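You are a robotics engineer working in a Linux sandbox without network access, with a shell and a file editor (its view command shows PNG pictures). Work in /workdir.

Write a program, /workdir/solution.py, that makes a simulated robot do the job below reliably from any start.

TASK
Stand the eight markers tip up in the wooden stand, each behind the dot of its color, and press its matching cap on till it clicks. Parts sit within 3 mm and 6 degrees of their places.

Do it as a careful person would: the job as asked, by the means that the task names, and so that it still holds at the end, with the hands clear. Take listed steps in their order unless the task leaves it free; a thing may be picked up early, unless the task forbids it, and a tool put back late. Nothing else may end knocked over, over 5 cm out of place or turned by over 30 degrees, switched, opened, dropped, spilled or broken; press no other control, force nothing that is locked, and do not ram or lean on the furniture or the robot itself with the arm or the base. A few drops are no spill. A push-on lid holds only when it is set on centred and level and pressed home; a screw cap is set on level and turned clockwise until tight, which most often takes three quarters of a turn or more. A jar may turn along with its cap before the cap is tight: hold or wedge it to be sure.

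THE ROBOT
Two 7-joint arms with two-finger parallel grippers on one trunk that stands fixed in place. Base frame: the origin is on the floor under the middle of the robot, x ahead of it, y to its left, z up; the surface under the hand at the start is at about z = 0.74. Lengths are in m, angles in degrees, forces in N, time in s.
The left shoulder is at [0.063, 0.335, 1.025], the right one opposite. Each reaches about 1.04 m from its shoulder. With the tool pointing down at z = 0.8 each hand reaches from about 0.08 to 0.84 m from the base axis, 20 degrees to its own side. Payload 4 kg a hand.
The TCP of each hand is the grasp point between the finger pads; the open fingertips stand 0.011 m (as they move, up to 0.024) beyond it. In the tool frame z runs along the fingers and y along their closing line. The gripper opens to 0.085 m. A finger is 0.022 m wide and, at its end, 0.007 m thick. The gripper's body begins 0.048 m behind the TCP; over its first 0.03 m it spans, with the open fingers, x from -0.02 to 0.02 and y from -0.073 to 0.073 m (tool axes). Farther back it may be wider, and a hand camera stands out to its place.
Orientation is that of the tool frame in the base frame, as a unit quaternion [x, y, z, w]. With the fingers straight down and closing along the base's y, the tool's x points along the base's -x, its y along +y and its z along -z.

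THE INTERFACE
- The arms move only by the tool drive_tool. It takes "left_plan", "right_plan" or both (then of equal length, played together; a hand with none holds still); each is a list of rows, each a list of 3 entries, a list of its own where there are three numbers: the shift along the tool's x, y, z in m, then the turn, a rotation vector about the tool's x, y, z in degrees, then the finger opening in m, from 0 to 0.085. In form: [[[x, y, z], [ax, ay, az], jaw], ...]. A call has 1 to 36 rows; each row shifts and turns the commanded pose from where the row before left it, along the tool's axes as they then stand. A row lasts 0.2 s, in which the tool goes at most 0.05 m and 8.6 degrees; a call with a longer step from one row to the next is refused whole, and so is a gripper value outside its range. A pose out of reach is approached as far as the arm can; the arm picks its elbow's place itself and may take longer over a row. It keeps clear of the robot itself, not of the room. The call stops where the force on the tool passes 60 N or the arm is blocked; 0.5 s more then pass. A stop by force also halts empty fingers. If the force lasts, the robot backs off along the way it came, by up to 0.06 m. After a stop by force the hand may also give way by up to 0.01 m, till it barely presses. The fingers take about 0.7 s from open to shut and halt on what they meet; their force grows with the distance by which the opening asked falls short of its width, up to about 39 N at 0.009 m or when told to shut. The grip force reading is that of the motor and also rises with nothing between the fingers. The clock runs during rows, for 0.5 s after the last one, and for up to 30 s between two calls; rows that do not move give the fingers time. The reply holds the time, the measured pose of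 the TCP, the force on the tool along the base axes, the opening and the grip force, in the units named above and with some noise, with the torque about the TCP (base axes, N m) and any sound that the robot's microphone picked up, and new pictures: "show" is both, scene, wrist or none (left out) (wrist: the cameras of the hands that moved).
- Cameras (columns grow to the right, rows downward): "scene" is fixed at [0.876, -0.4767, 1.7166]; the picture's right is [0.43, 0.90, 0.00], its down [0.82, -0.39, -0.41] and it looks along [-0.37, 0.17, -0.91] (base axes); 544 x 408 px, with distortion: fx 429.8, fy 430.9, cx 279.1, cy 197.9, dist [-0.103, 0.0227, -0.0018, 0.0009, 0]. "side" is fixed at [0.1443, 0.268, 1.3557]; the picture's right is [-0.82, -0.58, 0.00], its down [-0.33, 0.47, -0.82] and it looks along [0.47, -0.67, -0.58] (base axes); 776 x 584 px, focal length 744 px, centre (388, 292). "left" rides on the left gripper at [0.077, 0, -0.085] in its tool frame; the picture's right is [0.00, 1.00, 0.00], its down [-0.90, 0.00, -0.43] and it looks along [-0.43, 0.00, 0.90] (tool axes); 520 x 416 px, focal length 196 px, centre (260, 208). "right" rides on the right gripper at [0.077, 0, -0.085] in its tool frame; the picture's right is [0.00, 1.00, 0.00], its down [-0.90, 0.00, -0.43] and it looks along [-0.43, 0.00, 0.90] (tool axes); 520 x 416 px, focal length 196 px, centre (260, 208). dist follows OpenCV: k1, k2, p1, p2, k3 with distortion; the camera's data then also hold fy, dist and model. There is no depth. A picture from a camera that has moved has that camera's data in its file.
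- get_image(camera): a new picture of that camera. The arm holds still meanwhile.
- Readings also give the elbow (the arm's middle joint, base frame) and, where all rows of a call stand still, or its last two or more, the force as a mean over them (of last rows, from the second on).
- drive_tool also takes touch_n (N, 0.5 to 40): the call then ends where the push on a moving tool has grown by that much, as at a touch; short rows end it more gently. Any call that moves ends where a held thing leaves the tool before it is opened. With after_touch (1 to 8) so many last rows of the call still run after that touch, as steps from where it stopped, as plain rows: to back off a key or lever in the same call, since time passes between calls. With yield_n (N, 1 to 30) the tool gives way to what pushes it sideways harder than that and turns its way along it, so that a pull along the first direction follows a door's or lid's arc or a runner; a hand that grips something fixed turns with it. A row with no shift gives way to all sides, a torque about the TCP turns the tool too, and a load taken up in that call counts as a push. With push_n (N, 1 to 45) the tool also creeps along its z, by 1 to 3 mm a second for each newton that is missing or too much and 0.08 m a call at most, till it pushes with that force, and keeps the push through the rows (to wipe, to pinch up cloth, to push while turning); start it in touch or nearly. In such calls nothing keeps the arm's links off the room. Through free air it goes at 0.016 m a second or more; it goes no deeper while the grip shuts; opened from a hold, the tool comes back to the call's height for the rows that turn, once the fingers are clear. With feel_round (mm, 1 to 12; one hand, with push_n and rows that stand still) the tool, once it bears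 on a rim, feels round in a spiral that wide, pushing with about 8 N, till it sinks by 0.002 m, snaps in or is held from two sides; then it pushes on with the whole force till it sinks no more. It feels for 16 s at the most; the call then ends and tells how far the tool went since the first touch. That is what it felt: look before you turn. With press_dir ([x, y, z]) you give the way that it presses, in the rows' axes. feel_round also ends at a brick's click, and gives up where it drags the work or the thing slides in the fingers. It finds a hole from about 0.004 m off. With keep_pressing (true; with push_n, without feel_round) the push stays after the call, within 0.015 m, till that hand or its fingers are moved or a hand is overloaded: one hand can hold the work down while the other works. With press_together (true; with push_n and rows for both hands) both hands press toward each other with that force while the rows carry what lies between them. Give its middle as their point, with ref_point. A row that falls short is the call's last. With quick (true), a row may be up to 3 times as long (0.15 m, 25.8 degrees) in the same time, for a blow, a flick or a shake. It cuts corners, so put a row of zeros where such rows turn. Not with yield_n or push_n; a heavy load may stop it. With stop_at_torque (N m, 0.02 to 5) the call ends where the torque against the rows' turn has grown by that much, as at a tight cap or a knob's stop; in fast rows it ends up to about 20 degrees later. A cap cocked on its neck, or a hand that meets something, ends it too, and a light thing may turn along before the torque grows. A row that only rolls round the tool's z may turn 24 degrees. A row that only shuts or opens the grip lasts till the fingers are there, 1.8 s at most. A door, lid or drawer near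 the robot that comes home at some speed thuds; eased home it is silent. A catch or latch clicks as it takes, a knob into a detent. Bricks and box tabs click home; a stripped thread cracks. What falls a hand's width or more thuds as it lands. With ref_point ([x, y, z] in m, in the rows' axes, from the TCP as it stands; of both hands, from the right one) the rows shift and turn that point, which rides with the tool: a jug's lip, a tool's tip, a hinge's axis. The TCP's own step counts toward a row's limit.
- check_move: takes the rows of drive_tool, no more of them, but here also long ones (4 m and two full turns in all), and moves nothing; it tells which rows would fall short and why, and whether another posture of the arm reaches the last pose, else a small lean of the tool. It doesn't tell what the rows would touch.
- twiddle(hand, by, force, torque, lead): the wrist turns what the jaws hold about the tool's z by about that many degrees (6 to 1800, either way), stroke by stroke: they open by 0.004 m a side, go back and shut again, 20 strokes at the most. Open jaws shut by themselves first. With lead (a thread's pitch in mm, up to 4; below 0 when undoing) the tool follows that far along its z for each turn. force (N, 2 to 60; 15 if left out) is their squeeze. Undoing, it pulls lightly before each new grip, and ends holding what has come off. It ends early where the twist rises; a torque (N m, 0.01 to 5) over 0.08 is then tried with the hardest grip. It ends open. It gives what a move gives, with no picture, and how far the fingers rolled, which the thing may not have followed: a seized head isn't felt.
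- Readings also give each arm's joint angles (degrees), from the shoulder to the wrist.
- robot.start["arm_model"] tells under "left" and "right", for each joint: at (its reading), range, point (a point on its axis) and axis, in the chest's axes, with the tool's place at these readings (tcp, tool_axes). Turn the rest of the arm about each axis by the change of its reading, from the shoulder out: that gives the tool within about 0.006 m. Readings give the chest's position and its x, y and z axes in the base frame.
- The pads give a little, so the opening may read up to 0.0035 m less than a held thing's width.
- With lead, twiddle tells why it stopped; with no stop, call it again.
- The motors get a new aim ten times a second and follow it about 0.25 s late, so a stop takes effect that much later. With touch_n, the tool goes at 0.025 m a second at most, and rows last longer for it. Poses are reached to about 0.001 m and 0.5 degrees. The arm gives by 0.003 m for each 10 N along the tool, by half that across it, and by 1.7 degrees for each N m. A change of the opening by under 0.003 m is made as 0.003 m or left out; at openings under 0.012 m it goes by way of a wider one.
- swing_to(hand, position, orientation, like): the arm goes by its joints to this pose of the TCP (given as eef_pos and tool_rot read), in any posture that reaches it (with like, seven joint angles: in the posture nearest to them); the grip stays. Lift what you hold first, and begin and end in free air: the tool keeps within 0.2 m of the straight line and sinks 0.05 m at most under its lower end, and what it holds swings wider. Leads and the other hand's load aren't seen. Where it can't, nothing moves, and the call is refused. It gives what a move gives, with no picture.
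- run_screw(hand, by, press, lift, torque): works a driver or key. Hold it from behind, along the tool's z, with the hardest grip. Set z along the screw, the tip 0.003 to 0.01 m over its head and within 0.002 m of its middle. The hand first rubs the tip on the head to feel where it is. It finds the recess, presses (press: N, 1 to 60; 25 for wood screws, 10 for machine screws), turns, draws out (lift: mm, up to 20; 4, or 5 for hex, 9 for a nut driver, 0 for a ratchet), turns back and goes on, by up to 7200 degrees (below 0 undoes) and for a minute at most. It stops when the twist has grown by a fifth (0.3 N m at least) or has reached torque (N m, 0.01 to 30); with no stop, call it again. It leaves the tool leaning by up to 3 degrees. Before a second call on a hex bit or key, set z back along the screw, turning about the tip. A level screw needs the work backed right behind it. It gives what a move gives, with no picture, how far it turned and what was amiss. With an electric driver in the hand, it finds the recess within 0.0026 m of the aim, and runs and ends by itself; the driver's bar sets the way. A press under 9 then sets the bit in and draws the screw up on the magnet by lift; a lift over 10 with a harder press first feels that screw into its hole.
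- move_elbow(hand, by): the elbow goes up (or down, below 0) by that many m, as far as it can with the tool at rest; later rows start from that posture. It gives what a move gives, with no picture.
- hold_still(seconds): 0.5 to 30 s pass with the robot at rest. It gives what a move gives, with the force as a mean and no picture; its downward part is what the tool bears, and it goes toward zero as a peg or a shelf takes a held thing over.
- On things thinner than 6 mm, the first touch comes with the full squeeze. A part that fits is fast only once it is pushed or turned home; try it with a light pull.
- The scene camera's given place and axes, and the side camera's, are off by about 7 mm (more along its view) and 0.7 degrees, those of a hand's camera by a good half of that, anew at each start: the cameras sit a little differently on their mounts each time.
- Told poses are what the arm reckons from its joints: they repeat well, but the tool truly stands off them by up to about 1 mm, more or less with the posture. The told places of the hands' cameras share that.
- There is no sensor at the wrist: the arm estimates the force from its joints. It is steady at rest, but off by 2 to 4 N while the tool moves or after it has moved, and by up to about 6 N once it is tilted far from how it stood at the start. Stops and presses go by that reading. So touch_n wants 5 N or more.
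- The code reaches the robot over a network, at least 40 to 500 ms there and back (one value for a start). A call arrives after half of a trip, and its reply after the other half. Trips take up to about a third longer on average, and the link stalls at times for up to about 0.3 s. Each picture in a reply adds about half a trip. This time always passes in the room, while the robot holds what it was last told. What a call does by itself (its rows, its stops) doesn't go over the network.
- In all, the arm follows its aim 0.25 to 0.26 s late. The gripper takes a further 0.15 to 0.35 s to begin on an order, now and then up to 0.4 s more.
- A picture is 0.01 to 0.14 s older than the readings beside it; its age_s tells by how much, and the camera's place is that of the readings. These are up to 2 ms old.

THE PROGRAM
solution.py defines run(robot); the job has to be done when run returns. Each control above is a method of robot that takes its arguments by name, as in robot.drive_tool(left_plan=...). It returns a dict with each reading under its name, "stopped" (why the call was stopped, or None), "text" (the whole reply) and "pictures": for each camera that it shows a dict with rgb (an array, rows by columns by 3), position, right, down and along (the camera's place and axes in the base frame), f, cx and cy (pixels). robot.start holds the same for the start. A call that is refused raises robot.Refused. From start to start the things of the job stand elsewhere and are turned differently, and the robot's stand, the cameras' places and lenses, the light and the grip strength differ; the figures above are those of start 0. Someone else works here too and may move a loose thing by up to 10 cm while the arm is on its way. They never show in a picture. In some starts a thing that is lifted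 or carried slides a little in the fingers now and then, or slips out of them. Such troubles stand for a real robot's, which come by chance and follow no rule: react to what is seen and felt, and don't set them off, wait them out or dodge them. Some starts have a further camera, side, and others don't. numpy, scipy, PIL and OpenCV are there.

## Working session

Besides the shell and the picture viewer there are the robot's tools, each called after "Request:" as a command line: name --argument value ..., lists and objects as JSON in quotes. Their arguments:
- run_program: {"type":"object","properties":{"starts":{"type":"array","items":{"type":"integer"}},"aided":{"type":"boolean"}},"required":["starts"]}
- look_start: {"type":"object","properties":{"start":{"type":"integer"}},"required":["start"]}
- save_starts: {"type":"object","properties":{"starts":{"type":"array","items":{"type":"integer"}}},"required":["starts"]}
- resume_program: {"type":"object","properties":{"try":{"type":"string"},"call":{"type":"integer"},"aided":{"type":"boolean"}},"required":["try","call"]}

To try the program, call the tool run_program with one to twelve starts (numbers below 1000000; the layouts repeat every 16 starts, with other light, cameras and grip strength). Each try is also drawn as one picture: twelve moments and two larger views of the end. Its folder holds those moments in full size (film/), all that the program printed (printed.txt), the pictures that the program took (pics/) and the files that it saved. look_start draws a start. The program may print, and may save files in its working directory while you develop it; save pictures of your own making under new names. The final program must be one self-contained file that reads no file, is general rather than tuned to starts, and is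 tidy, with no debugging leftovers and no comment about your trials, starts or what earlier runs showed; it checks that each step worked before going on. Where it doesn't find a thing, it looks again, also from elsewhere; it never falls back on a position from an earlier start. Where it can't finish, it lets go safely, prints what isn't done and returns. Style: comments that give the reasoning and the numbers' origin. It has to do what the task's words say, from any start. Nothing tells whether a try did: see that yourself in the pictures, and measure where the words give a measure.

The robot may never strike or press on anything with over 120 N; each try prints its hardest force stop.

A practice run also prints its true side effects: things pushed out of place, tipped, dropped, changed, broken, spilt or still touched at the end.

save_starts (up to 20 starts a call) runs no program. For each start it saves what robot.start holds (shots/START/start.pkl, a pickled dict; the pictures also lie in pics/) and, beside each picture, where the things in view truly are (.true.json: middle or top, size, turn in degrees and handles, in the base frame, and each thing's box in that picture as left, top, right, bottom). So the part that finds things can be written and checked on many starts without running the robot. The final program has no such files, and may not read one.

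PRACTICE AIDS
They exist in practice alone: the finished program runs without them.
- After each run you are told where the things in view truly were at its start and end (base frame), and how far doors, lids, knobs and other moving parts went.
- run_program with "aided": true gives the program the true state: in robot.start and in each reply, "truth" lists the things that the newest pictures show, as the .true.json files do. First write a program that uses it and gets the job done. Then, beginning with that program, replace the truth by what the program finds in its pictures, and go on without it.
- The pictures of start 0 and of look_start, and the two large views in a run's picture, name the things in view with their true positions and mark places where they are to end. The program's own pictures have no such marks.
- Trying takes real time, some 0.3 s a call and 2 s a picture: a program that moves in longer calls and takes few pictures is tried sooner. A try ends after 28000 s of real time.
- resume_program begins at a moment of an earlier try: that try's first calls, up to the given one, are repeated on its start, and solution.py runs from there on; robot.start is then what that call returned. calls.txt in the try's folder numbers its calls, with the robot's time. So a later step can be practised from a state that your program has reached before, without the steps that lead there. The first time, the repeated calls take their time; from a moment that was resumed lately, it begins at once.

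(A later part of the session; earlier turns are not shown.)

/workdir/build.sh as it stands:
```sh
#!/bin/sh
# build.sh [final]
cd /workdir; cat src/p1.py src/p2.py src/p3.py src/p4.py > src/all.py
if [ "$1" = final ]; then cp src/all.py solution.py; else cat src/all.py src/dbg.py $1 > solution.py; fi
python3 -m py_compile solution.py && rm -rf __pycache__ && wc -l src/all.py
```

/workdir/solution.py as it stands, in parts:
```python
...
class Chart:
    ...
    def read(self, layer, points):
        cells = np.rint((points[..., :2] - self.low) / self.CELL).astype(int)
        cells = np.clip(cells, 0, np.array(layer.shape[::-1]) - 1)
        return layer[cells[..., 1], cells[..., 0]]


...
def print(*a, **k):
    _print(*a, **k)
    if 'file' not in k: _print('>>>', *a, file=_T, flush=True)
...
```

```bash
cd /workdir && sed -n 1,280p src/p4.py
```

```text
# ---------------------------------------------------------------- the job
CAMERA = np.array([0.077, 0, -0.085])   # its place in the tool frame
SURVEYS = (0.55, 0.40, 0.66)            # the x of the lines along which the table is looked over
SURVEY_Z = 1.0                          # and their height, which no other move needs to pass
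ROUGHLY = 40 * MM                       # how well the hand has to reach a place to look from
HOVER = 55 * MM                         # over a grip: the part is in full view between the fingers
ENTRY = 27 * MM                         # how far a marker goes into its hole, and a cap over the tip
MOST_LEAN = {'marker': 60, 'cap': 36}   # of the hand, when it sets a part in its place


class Missing(Exception):
    """Something wasn't found, from any of the places to look from."""


class Job:
    def __init__(self, robot):
        self.robot, self.arm = robot, Arm(robot)
        self.scene = Scene(None)
        self.mount = np.zeros(6)
        self.held = None                # the part in the fingers, in the tool frame
        self.oriented = set()           # lying caps whose mouth end is known
        self.presses = collections.defaultdict(list)    # for each cap: did this press make it click?
        self.setbacks = 0               # in the present step
        self.dice = np.random.default_rng(0)

    # -- getting about
    def overhead(self, pose):
        """The pose, raised so that hand and load pass over all that may stand on the table:
        caps (38 mm) or, later, capped markers (139 mm)."""
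        floor = self.scene.table + (152 if self.scene.placed else 55) * MM
        return pose.moved(max(0, floor - lowest(pose, OPEN, self.held)) * UP)

    def route(self, goal):
        """Up, across as low as is safe, and down."""
        start, room = self.arm.pose, self.scene.room()
        stops = [start, goal]
        if abs(goal.yaw - start.yaw) > 30:      # turned while it leans, the hand would pass the flip
            stops[1:1] = [Pose(end.pos, end.yaw).at_height(SURVEY_Z).within_reach() for end in stops]
        across = [start] + through(stops, 25 * MM, 12)
        z = max(start.pos[2], goal.pos[2])
        if np.linalg.norm((goal.pos - start.pos)[:2]) > 0.08:   # things may have been moved meanwhile
            z = max(z, *(self.overhead(pose.at_height(z)).pos[2] for pose in across))
        if np.linalg.norm((goal.pos - start.pos)[:2]) > 5 * MM or abs(goal.angles - start.angles).max() > 5:
            while z < 1.15 and any(room.clearance(p.at_height(z), OPEN, self.held) < 10 * MM for p in across):
                z += 15 * MM
        stops = [stop.at_height(z) for stop in stops]
        # A still row at each corner keeps the arm, which lags, from cutting it.
        return (start.toward(stops[0], 25 * MM) + stops[:1] + through(stops, 40 * MM)
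                + stops[-1:] + stops[-1].toward(goal, 25 * MM))

    def go(self, goal, slack=4 * MM):
        for _ in range(2):
            unhindered = self.arm.follow(self.route(goal))
            self.check_hold()
            if not unhindered:
                raise Setback(self.arm.reply['stopped'])
            if self.arm.is_at(goal, slack):
                return
        raise Setback('the arm fell short')

    def unflip(self):
        """Swings a flipped shoulder or wrist back. With the upper arm nearly upright and the hand
        nearly in line with the forearm, this moves the empty fingers by no more than 0.12 m."""
        straight = Pose(np.array([0.5, SHOULDER[1], 0.98]), 90, 0, -30)
        self.go(straight, ROUGHLY)
        self.arm.swing(straight, [0, 10, 0, 120, 0, 20, -87])

    def check_hold(self):
        if self.held and not self.arm.holding:
            lost, self.held = self.held, None
            self.arm.jaw = OPEN
            raise Setback(f'the {lost.colour} {lost.kind} slipped out')

    def rank(self, options, room, opening):
        """options: (cost, poses, choice). Returns the best few that are within reach and clear, with
        a charge for each millimetre of clearance they lack and for the risk of a flip.
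        Setbacks shuffle the costs a bit."""
        options = [(cost + self.dice.random() * max(0, self.setbacks - 1), *rest) for cost, *rest in options]
        ranked = []
        for cost, poses, choice in sorted(options, key=lambda option: option[0]):
            if len(ranked) >= 4 and cost >= ranked[3][0]:
                break
            if all(pose.reachable() and self.overhead(pose).reachable() for pose in poses):
                gap = min(room.clearance(pose, opening) for pose in poses)
                if gap >= TIGHT:
                    cost += max(0, ROOMY - gap) / MM + np.interp(min(p.bend() for p in poses), [10, 25], [5, 0])
                    ranked.append((cost, poses, choice))
                    ranked.sort(key=lambda option: option[0])
        return ranked

    def choose(self, options, room, opening=OPEN):
        """The best choice whose first pose the arm says it can go to."""
        for _, poses, choice in self.rank(options, room, opening):
            if self.arm.can_follow(self.route(poses[0])):
                return choice
        raise Setback('no room for the hand')

    def hovers(self, goal, low):
        """The heights over the goal to look from: from afar, first from above everything."""
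        high = self.overhead(goal).pos[2] - goal.pos[2]
        far = np.linalg.norm((goal.pos - self.arm.pose.pos)[:2]) > 0.08
        return [high, low] if far and high > low + 20 * MM else [low]

    # -- looking
    def load(self):
        pose = self.arm.pose
        return [self.held.carried(pose.pos, pose.axes)] if self.held else []

    def picture(self):
        view = View(self.arm.snapshot(), self.mount)
        self.check_hold()
        if self.held:
            self.check_grip(view)
            view.load = self.load()
        return view

    def viewpoint(self, target, yaw, lean, off, distance):
        """A safe pose that has the target in view, so many degrees off the fingers' direction."""
        room = self.scene.room()
        ray = np.array([-np.sin(np.radians(off)), 0, np.cos(np.radians(off))])
        for extra in np.arange(0, 0.2, 0.01):
            pose = Pose(target, yaw, lean).placing(CAMERA + (distance + extra) * ray, target)
            if room.clearance(pose, OPEN) > 15 * MM and lowest(pose, OPEN) > self.scene.table + 45 * MM:
                break
        return pose

    def picture_from(self, pose):
        self.go(pose, ROUGHLY)
        return self.picture()

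    def look(self):
        """Takes a picture and, if it shows the stand well, makes sure that this is still there."""
        view, scene = self.picture(), self.scene
        points = outline(scene.stand, view.origin)[0]
        rays = view.origin - points
        well_seen = (unit(rays)[:, 2] > 0.35) & (np.linalg.norm(rays, axis=1) < 0.33)
        if np.mean(well_seen & view.shows(points, view.clear(scene.standing()))) > GLIMPSE:
            last, found, pose = scene.stand, scene.find_stand([view]), self.arm.pose
            if found:
                scene.stand = found
            else:
                self.survey_until(lambda: True)
            if np.linalg.norm(scene.stand.at(0, SLOTS) - last.at(0, SLOTS), axis=1).max() > 6 * MM:
                raise Setback('the stand has moved')
            if not found:
                self.go(pose, ROUGHLY)
        return view

    def check_grip(self, view):
        """Measures how the part sits in the fingers. It can only slide and turn between the pads."""
        x, y, z = view.tool[1].T
        freedoms = shifts(3 * MM * x, 0.7 * MM * y, 3 * MM * z) + turns(4 * y)
        for reach, enough in (2, 0.45), (16, 0.3):      # mostly it is where it was
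            seen = fit(self.held.carried(*view.tool), [view], self.scene.palette, freedoms, reach=reach)
            if seen.quality > enough:
                self.held = seen.seen_from(*view.tool)
                return

    def sweep(self, x):
        """Pictures of the table with the camera's wide side along x; they overlap by a marker's length."""
        ys = sorted(np.linspace(-0.70, 0.04, 5), reverse=self.arm.pose.pos[1] > SHOULDER[1])
        return [self.picture_from(Pose(np.array([x, y, SURVEY_Z]), 90).within_reach()) for y in ys]

    def wanted(self):
        keys = [(kind, colour) for kind in ('marker', 'cap') for colour in PAINTS]
        return [key for key in keys if key not in self.scene.placed
                and not (self.held and key == (self.held.kind, self.held.colour))]

    def survey_until(self, satisfied):
        """Looks the table over, if need be from several lines; after more setbacks, from another first."""
        scene = self.scene
        for x in np.roll(SURVEYS, self.setbacks // 2):
            views = self.sweep(x)
            stand = scene.find_stand(views)
            if stand:
                scene.stand = stand
                scene.read_table(views, self.wanted())
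                self.oriented.clear()
                if satisfied():
                    return
        raise Missing('it is nowhere to be seen' if stand else 'the stand is nowhere to be seen')

    def search(self, key):
        """A part that was lost may have fallen into its place, or anywhere on the table."""
        scene = self.scene
        self.inspect()
        if key not in scene.placed:
            self.survey_until(lambda: key in scene.loose)

    def confirm(self, key):
        """Sights a loose part afresh. If it isn't as it was, the plan has to be made anew."""
        scene = self.scene
        last, view = scene.loose[key], self.look()
        if view.shows(outline(last, view.origin)[0], view.clear(scene.standing())).mean() < 0.4:
            return last                 # the markers hide it from here, so the grip has to tell
        seen = scene.find(key, [view])
        if not seen or np.linalg.norm(seen.pos - last.pos) > 0.15:      # afar, one picture deceives
            del scene.loose[key]
            raise Setback('it is gone')
        if seen.kind == 'cap' and seen.lying:
            seen.axis = seen.axis * (1 if seen.axis @ last.axis >= 0 else -1)
        scene.loose[key] = seen
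        if np.linalg.norm(seen.pos - last.pos) > 8 * MM or angle_between(seen.axis, last.axis) > 12:
            if np.linalg.norm(seen.pos - last.pos) > 30 * MM or angle_between(seen.axis, last.axis) > 40:
                self.oriented.discard(key)
            raise Setback('it is not as it was')
        return seen

    def prepare(self):
        """Finds the stand, learns from it how the camera sits on the hand, and takes stock."""
        scene = self.scene
        self.arm.park_left()
        self.arm.jaw = OPEN
        for x in SURVEYS * 2:
            views = self.sweep(x)
            scene.palette = scene.palette or Palette([view.rgb for view in views])
            scene.stand = scene.find_stand(views)
            if not scene.stand:
                continue
            scene.find_sheets(views, margin=14)
            # The camera's error turns with the hand and the stand doesn't, which tells them apart.
            bearings = (180, -10, 0), (90, -25, 0), (90, 0, 0), (70, 35, 0), (0, 0, -0.06), (0, 0, 0.05)
            close = [self.picture_from(self.viewpoint(scene.stand.pos + dy * Y, yaw, lean, 15, 0.16))
                     for yaw, lean, dy in bearings]
            mount, stand = np.zeros(6), scene.stand
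            for reach in (16, 4):
                stand = scene.fit_stand(stand, close, reach=reach, mount=mount)
            if all(scene.fit_stand(stand, [view], reach=2).quality > SURE for view in close):
                self.mount, scene.stand, scene.table = mount, stand, stand.pos[2] - STAND_HEIGHT
                scene.read_dots(close)
                for view in views:
                    view.remount(mount)
                scene.read_table(views, self.wanted())
                return
        raise Missing('the stand is nowhere to be seen')

    # -- taking and putting down
    def grip_options(self, thing):
        may_turn = thing.kind == 'marker' or ('cap', thing.colour) in self.oriented
        options = []
        for grip in grips_for(thing, may_turn):
            pose = grip.pose(thing)
            poses = [pose, replace(pose.moved(0.08 * UP), lean=45)] if grip.lean == -45 else [pose]
            options.append((grip.cost + (abs(pose.yaw - self.arm.yaw) + abs(pose.yaw - 90)) / 200, poses, grip))
        return options

    def find_mouth(self, key):
        """Looks at both ends of a lying cap from 40 degrees; the darker one is the mouth."""
        scene, ends = self.scene, []
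        cap = scene.loose[key]
        yaw = heading_of(cap.axis) % 180
        for lean, off in ((20, 20), (-35, -5)):
            view = self.picture_from(self.viewpoint(cap.pos, yaw, lean, off, 0.2))
            seen = scene.find(key, [view])
            if not seen or np.linalg.norm(seen.pos - cap.pos) > 15 * MM or not seen.lying:
                del scene.loose[key]
                raise Setback('it is not as it was')
            ends.append(scene.end_brightness(seen, view))
        closed_end = level(yaw) * (1 if ends[1] > ends[0] else -1)
        scene.loose[key] = replace(seen, axis=seen.axis * np.sign(seen.axis @ closed_end))
        self.oriented.add(key)

    def take(self, key):
        scene, arm = self.scene, self.arm
        thing, room = scene.loose[key], scene.room(but=key)
        in_the_open = abs(thing.axis[1]) > 0.85 and room.distance(thing.pos[None]) > 0.06
        if thing.kind == 'cap' and in_the_open and key not in self.oriented:
            self.find_mouth(key)
            thing = scene.loose[key]
        grip = self.choose(self.grip_options(thing), room)
        for height in self.hovers(grip.pose(thing), HOVER):
            self.go(grip.pose(thing).moved(height * UP))
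            thing = self.confirm(key)
        goal = grip.pose(thing)
        for opening in OPEN, AJAR:      # narrower, the fingers may get past what they touched
            arm.jaw = opening
            arm.settle_at(goal.moved(30 * MM * UP))
            if arm.lower_to(goal) < 3 * MM:
```

```bash
cd /workdir && sed -n 281,540p src/p4.py
```

```text
                break
        else:
            arm.jaw = OPEN
            raise Setback('the hand touched something')
        arm.set_jaw(0)
        del scene.loose[key]
        self.presses.pop(key, None)
        if not arm.holding:
            arm.set_jaw(OPEN)
            raise Setback('the fingers shut on nothing')
        held = thing.seen_from(arm.pose.pos, arm.pose.axes)
        self.held = replace(held, pos=held.pos * [1, 0, 1], axis=unit(held.axis * [1, 0, 1]))   # the pads centre it
        arm.shift(30 * MM * UP)
        self.check_hold()

    def resting(self, spot, yaw, elevation):
        """The pose that sets the held part on the table, pointing this way."""
        held = self.held
        height = RADIUS[held.kind] if elevation % 180 == 0 else HALF_LENGTH[held.kind]
        pose = Pose(spot, yaw, lean_for(held, elevation)).placing(held.pos, np.r_[spot[:2], self.scene.table + height])
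        return pose.moved(max(0, self.scene.table + 1 * MM - lowest(pose, OPEN)) * UP)

    def put_down(self):
        """Sets the held part on bare table, best between the robot and the stand: upright if the
        hand can lean that far, else lying along y, where the hand has room to turn it."""
        scene, arm, held = self.scene, self.arm, self.held
        room, options = scene.room(), []
        elevations = [e for e in (90, 0, 180, -90) if abs(lean_for(held, e)) <= 55]
        for elevation, x, y in itertools.product(elevations, np.arange(0.32, 0.63, 0.02), np.arange(-0.74, -0.09, 0.02)):
            spot, parking = np.array([x, y, scene.table]), elevation == 90
            home = np.array([max(0.36, scene.stand.pos[0] - 0.17), -0.62 if parking else -0.40, scene.table])
            spine = spot + np.outer([-1, 0, 1], Y) * (0 if parking else 50 * MM)
            bare = min(scene.chart.read(scene.to_anything, spine).min(), room.distance(spine))
            if bare < 40 * MM:
                continue
            # A lying thing may roll a little, so it is given more room.
            cost = 20 * np.linalg.norm(spot - home) + 50 * max(0, (0.07 if parking else 0.11) - bare)
            cost += 100 * elevations.index(elevation)
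            for yaw in (0, 45, 90, 135) if parking else (90 + elevation % 360 // 180 * 180,):
                poses = [self.resting(spot, yaw, elevation)]
                if not parking:         # and the poses that will turn it
                    poses += [Pose(spot, 90, lean).placing(corner_point(-45, 0), spot + 25 * MM * UP) for lean in (-45, 45)]
                options.append((cost + abs(yaw - arm.yaw) / 200, poses, (spot, yaw, elevation)))
        plan = self.choose(options, room)
        self.go(self.resting(*plan).moved(HOVER * UP))
        self.look()
        goal = self.resting(*plan)
        arm.settle_at(goal.moved(15 * MM * UP))
        gap = arm.lower_to(goal.moved(-1 * MM * UP))
        self.check_hold()
        if gap > 7 * MM:
            raise Setback('something is in the way')
        scene.loose[held.kind, held.colour], = self.load()
        self.release(OPEN)

    def release(self, opening):
        self.arm.set_jaw(opening)
        self.held = None
        self.arm.shift(HOVER * UP)
        self.arm.jaw = OPEN

    # -- setting parts in their places
    def seating(self, yaw):
        """The pose that has the held part upright in its place."""
        held = self.held
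        return Pose(held.pos, yaw, lean_for(held, 90)).placing(held.pos, self.scene.seat(held.kind, held.colour).pos)

    def lower_into_seat(self):
        scene, arm, held = self.scene, self.arm, self.held
        # At 60 degrees a leaning hand is over the holes that are still empty, and sees them well.
        options = [(abs(yaw - 60) / 60, [self.seating(yaw)], yaw) for yaw in range(-30, 346, 15)]
        try:
            yaw = self.choose(options, scene.room(but=('marker', held.colour)), AJAR)
        except Setback:
            self.put_down()             # once it stands, it can be taken from above, which needs less room
            raise
        for height in self.hovers(self.seating(yaw), ENTRY + 10 * MM):
            self.go(self.seating(yaw).moved(height * UP))
            self.look()
        # The camera is least sure of distances, so a part that doesn't enter is tried nearer and farther.
        for forward, left in (0, 0), (1.5, 0), (-1.5, 0), (0, 1.5), (0, -1.5):
            goal = self.seating(yaw).moved((forward * level(yaw) + left * level(yaw + 90)) * MM)
            arm.settle_at(goal.moved((ENTRY + 5 * MM) * UP))
            gap = arm.lower_to(goal.moved(-1.5 * MM * UP), gently=8 * MM)
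            self.check_hold()
            if gap < 7 * MM:
                return
            arm.shift((ENTRY + 8 * MM - gap) * UP)
            self.look()
        self.put_down()                 # it may sit otherwise in the fingers than it seems to
        raise Setback('it does not go in')

    def press_with_fingertips(self, key):
        """For a cap that takes more force than the grip passes on: a push fit takes up to 45 N."""
        scene, arm = self.scene, self.arm

        def on_top():
            return Pose(UP, 90).placing(finger_length(0) * UP, scene.seat(*key).at(HALF_LENGTH['cap']))

        self.go(on_top().moved(HOVER * UP))
        self.look()
        arm.set_jaw(0)
        arm.settle_at(on_top().moved(15 * MM * UP))
        arm.clicked = False
        if arm.lower_to(on_top().moved(-2 * MM * UP)) < 10 * MM:
            arm.press(48)
        arm.shift(HOVER * UP)
        arm.jaw = OPEN
        self.presses[key].append(arm.clicked)
        if not arm.clicked:
            self.inspect()

    def set_in_place(self, key):
        scene, arm = self.scene, self.arm
        arm.clicked = False
        self.lower_into_seat()
        if key[0] == 'cap':
            arm.press(28)               # from about 30 N on, a cap slides between the pads
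            self.presses[key].append(arm.clicked)
        self.release(AJAR)
        scene.placed.add(key)
        if not scene.is_seated(key, [self.look()]):
            self.inspect()

    def inspect(self):
        """Looks at the stand from the front and believes only what it sees there."""
        scene = self.scene
        views = []
        for dy in (-0.07, 0.07):
            self.go(self.viewpoint(scene.stand.pos + dy * Y + 0.06 * UP, 0, 10, 22, 0.22), ROUGHLY)
            views.append(self.look())
        placed = set()
        for colour in PAINTS:
            capped = scene.is_seated(('cap', colour), views)
            if capped:
                placed.add(('cap', colour))
            if capped or scene.is_seated(('marker', colour), views):
                placed.add(('marker', colour))
        scene.placed = placed
        scene.loose = {key: thing for key, thing in scene.loose.items() if key not in placed}

    # -- the steps
    def boxed_in(self, cap):
        """Whether the markers, once they stand, will leave the hand too little room at this cap."""
        scene = self.scene
        room = scene.room(but=('cap', cap.colour), more=[scene.seat('marker', colour) for colour in PAINTS])
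        ranked = self.rank([(grip.cost, [grip.pose(cap)], grip) for grip in grips_for(cap, False)], room, OPEN)
        return not ranked or ranked[0][0] > 2.1

    def ready_cap(self, key):
        """One move toward having the cap on its mouth, where it can be taken later. True when so."""
        cap = self.scene.loose.get(key)
        if self.held:
            self.put_down()
        elif not cap:
            self.search(key)
        elif cap.axis[2] < 0.9 or self.boxed_in(cap):
            self.take(key)
        else:
            return True
        return False

    def place(self, key):
        """One move toward having the part in its place. True when no more is to be done."""
        if key in self.scene.placed:
            if key[0] == 'marker' or any(self.presses[key]) or len(self.presses[key]) >= 3:
                return True
            self.press_with_fingertips(key)
        elif self.held and abs(lean_for(self.held, 90)) <= MOST_LEAN[key[0]]:
            self.set_in_place(key)
        elif self.held:
            self.put_down()
        elif key in self.scene.loose:
            self.take(key)
        else:
            self.search(key)
        return False

    def recover(self):
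        """Gets the hand out of whatever it met. If trouble repeats, the table is looked over."""
        arm = self.arm
        arm.follow(arm.pose.toward(arm.pose.moved(max(0, self.scene.table + 0.06 - lowest(arm.pose, OPEN, self.held)) * UP), 10 * MM))
        if self.setbacks % 3 == 0:
            self.survey_until(lambda: True)

    def see_through(self, step, key):
        self.setbacks, troubled = 0, False
        for _ in range(24):
            try:
                if troubled:
                    troubled = False
                    self.recover()
                if self.arm.flipped and not self.held:
                    self.unflip()
                if step(key):
                    return
            except (Setback, self.robot.Refused) as setback:
                print(f'{key[1]} {key[0]}: {setback}')
                self.setbacks, troubled = self.setbacks + 1, True
                if self.setbacks > 8:
                    break
            except Missing as missing:
                print(f'{key[1]} {key[0]}: {missing}')
                break
        self.let_go()

    def let_go(self):
        """Frees the hand: properly if it can be, else by setting the part down on what is below."""
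        for _ in range(3):
            try:
                if self.held:
                    self.put_down()
                return
            except (Setback, Missing, self.robot.Refused):
                self.setbacks += 1
        if self.held:
            pose = self.arm.pose
            self.arm.lower_to(pose.moved((self.scene.table + 1 * MM - lowest(pose, OPEN, self.held)) * UP))
            self.release(OPEN)

    def withdraw(self):
        """Leaves the hand empty, high up and beside the work."""
        self.let_go()
        raised = self.arm.pose.at_height(max(self.arm.pose.pos[2], SURVEY_Z))
        self.arm.follow(through([self.arm.pose, raised, replace(raised, pos=np.array([0.35, -0.65, 1.05]))], 25 * MM))

    def undone(self):
        left = [f'the {colour} {kind} is not in its place' for kind, colour in self.wanted()]
        return left + [f'the {colour} cap was not heard to click' for kind, colour in self.scene.placed
                       if kind == 'cap' and not any(self.presses[kind, colour])]

    def work(self):
        scene = self.scene
        self.prepare()
        # Caps that lie, or stand too near the holes, are best seen to while the stand is empty.
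        for colour in PAINTS:
            self.see_through(self.ready_cap, ('cap', colour))
        for _ in range(3):
            # From left to right: the leaning hand needs the room over the empty holes on its right.
            colours = sorted(PAINTS, key=lambda colour: -scene.seat('marker', colour).pos[1])
            for colour in colours:
                self.see_through(self.place, ('marker', colour))
            for colour in colours:
                if ('marker', colour) in scene.placed:
                    self.see_through(self.place, ('cap', colour))
            self.see_through(lambda _: self.inspect() or True, ('stand', 'wooden'))
            if not self.undone():
                break


def run(robot):
    job = Job(robot)
    try:
        job.work()
    except (Setback, Missing, robot.Refused) as trouble:
        print(f'Giving up: {trouble}')
    job.withdraw()
    print('Not done: ' + '; '.join(job.undone()) if job.undone() else 'All eight markers stand, with their caps on.')
```

```bash
cd /workdir && ./build.sh final && awk 'length > 115 {print FILENAME": "FNR": "length}' solution.py; python3 -m pyflakes solution.py 2>&1 | head; python3 - <<'E'
import re,ast,collections
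s=open('solution.py').read()
t=ast.parse(s)
names=[]
for n in ast.walk(t):
    if isinstance(n,(ast.FunctionDef,ast.ClassDef)): names.append(n.name)
for n in t.body:
    if isinstance(n,ast.Assign):
        for x in ast.walk(n.targets[0]):
            if isinstance(x,ast.Name): names.append(x.id)
for n in names:
    c=len(re.findall(r'\b'+n+r'\b',s))
    if c<2: print('unused',n)
attrs=set(re.findall(r'self\.(\w+)',s))
for a in attrs:
    c=len(re.findall(r'\.'+a+r'\b',s))
    if c<2: print('attr once',a)
E
cat exp/sub.py
```

```text
1541 src/all.py
solution.py: 269: 117
solution.py: 451: 119
solution.py: 978: 117
solution.py: 1295: 116
solution.py: 1303: 119
solution.py: 1312: 121
solution.py: 1325: 124
solution.py: 1349: 117
solution.py: 1465: 134
solution.py: 1508: 118
solution.py: 1541: 117
python3.13: No module named pyflakes
unused run
attr once boxed_in
attr once press_with_fingertips
attr once ready_cap
attr once set_in_place
attr once recover
attr once confirm
attr once find_mouth
attr once unflip
attr once width
attr once fit_cap
attr once lower_into_seat
attr once grip_options
attr once check_grip
attr once along
attr once GUARD
attr once prepare
attr once push
attr once guesses
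attr once fit_marker
def sub(f, old, new):
    p = f'/workdir/src/{f}.py'; s = open(p).read()
    assert s.count(old) == 1, (f, s.count(old), old[:60])
    open(p, 'w').write(s.replace(old, new))
```

```bash
cd /workdir && awk 'length > 110 {print FNR": "$0}' solution.py
```

```text
269:     pieces.append(border(neck, NECK_RADIUS, -1, 0.35) if height > neck + 0.1 else border(shoulder, radius, -1, 0.35))
350:         thing = replace(thing, pos=thing.pos + twist[:3], axis=Rotation.from_rotvec(twist[3:]).apply(thing.axis))
414:         return [Thing('stand', 'wood', pos, axis) for pos, axis in self.best_places(probes, range(0, 360, 2), 2)]
451:         return cv2.morphologyEx(np.uint8(mask), cv2.MORPH_OPEN, np.ones((round(width / self.CELL),) * 2, np.uint8)) > 0
573:                 boxes.append((thing.pos - STAND_HEIGHT / 2 * UP, axes, np.r_[STAND_HALF, STAND_HEIGHT / 2], 0))
662:         grips = [Grip(yaw, -45, corner_point(-45, depth), along, -6) for yaw in same_headings(heading) if may_turn]
744:                 self.yaw = min(path[first:first + 36], key=lambda p: np.linalg.norm(p.axes - self.pose.axes)).yaw
750:         return np.linalg.norm(pose.pos - goal.pos) < slack and abs(pose.angles - goal.angles).max() < 500 * slack
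806: GOOD, SURE = 0.55, 0.7                  # a true fit confirms 0.6 to 0.95 of its outline, a false one under 0.6
819:     return [Thing('cap', colour, np.r_[pos[:2], floor + height], axis) for pos in spots for height, axis in poses]
878:             chart = Chart(views, self.palette, self.table + STAND_HEIGHT, AREA, margin=3 if self.slots else 14)
902:             return best_of([fit(flat, views, self.palette, ON_TABLE + turns(5 * UP), covers, reach=4)]) or marker
912:         open_views = [] if cap.lying else [view for view in views if view.shows(top, view.clear(covers)).all()]
940:             floors = self.table + np.array([0, 6 * MM, 20 * MM, STAND_HEIGHT])  # in a rack, on it, on the stand
941:             charts = [Chart(views, self.palette, floor + 18 * MM, AREA, self.covers(*key)) for floor in floors]
978:         self.sheets = Chart(views, self.palette, self.table, behind, self.standing(), margin).sheets() or self.sheets
985:             if found and (not last or found.quality > min(SURE, last.quality)):     # else it may only be hidden
1091:                     cost += max(0, ROOMY - gap) / MM + np.interp(min(p.bend() for p in poses), [10, 25], [5, 0])
1249:             options.append((grip.cost + (abs(pose.yaw - self.arm.yaw) + abs(pose.yaw - 90)) / 200, poses, grip))
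1295:         self.held = replace(held, pos=held.pos * [1, 0, 1], axis=unit(held.axis * [1, 0, 1]))   # the pads centre it
1303:         pose = Pose(spot, yaw, lean_for(held, elevation)).placing(held.pos, np.r_[spot[:2], self.scene.table + height])
1312:         for elevation, x, y in itertools.product(elevations, np.arange(0.32, 0.63, 0.02), np.arange(-0.74, -0.09, 0.02)):
1325:                     poses += [Pose(spot, 90, lean).placing(corner_point(-45, 0), spot + 25 * MM * UP) for lean in (-45, 45)]
1349:         return Pose(held.pos, yaw, lean_for(held, 90)).placing(held.pos, self.scene.seat(held.kind, held.colour).pos)
1430:         ranked = self.rank([(grip.cost, [grip.pose(cap)], grip) for grip in grips_for(cap, False)], room, OPEN)
1465:         arm.follow(arm.pose.toward(arm.pose.moved(max(0, self.scene.table + 0.06 - lowest(arm.pose, OPEN, self.held)) * UP), 10 * MM))
1508:         self.arm.follow(through([self.arm.pose, raised, replace(raised, pos=np.array([0.35, -0.65, 1.05]))], 25 * MM))
1541:     print('Not done: ' + '; '.join(job.undone()) if job.undone() else 'All eight markers stand, with their caps on.')
```

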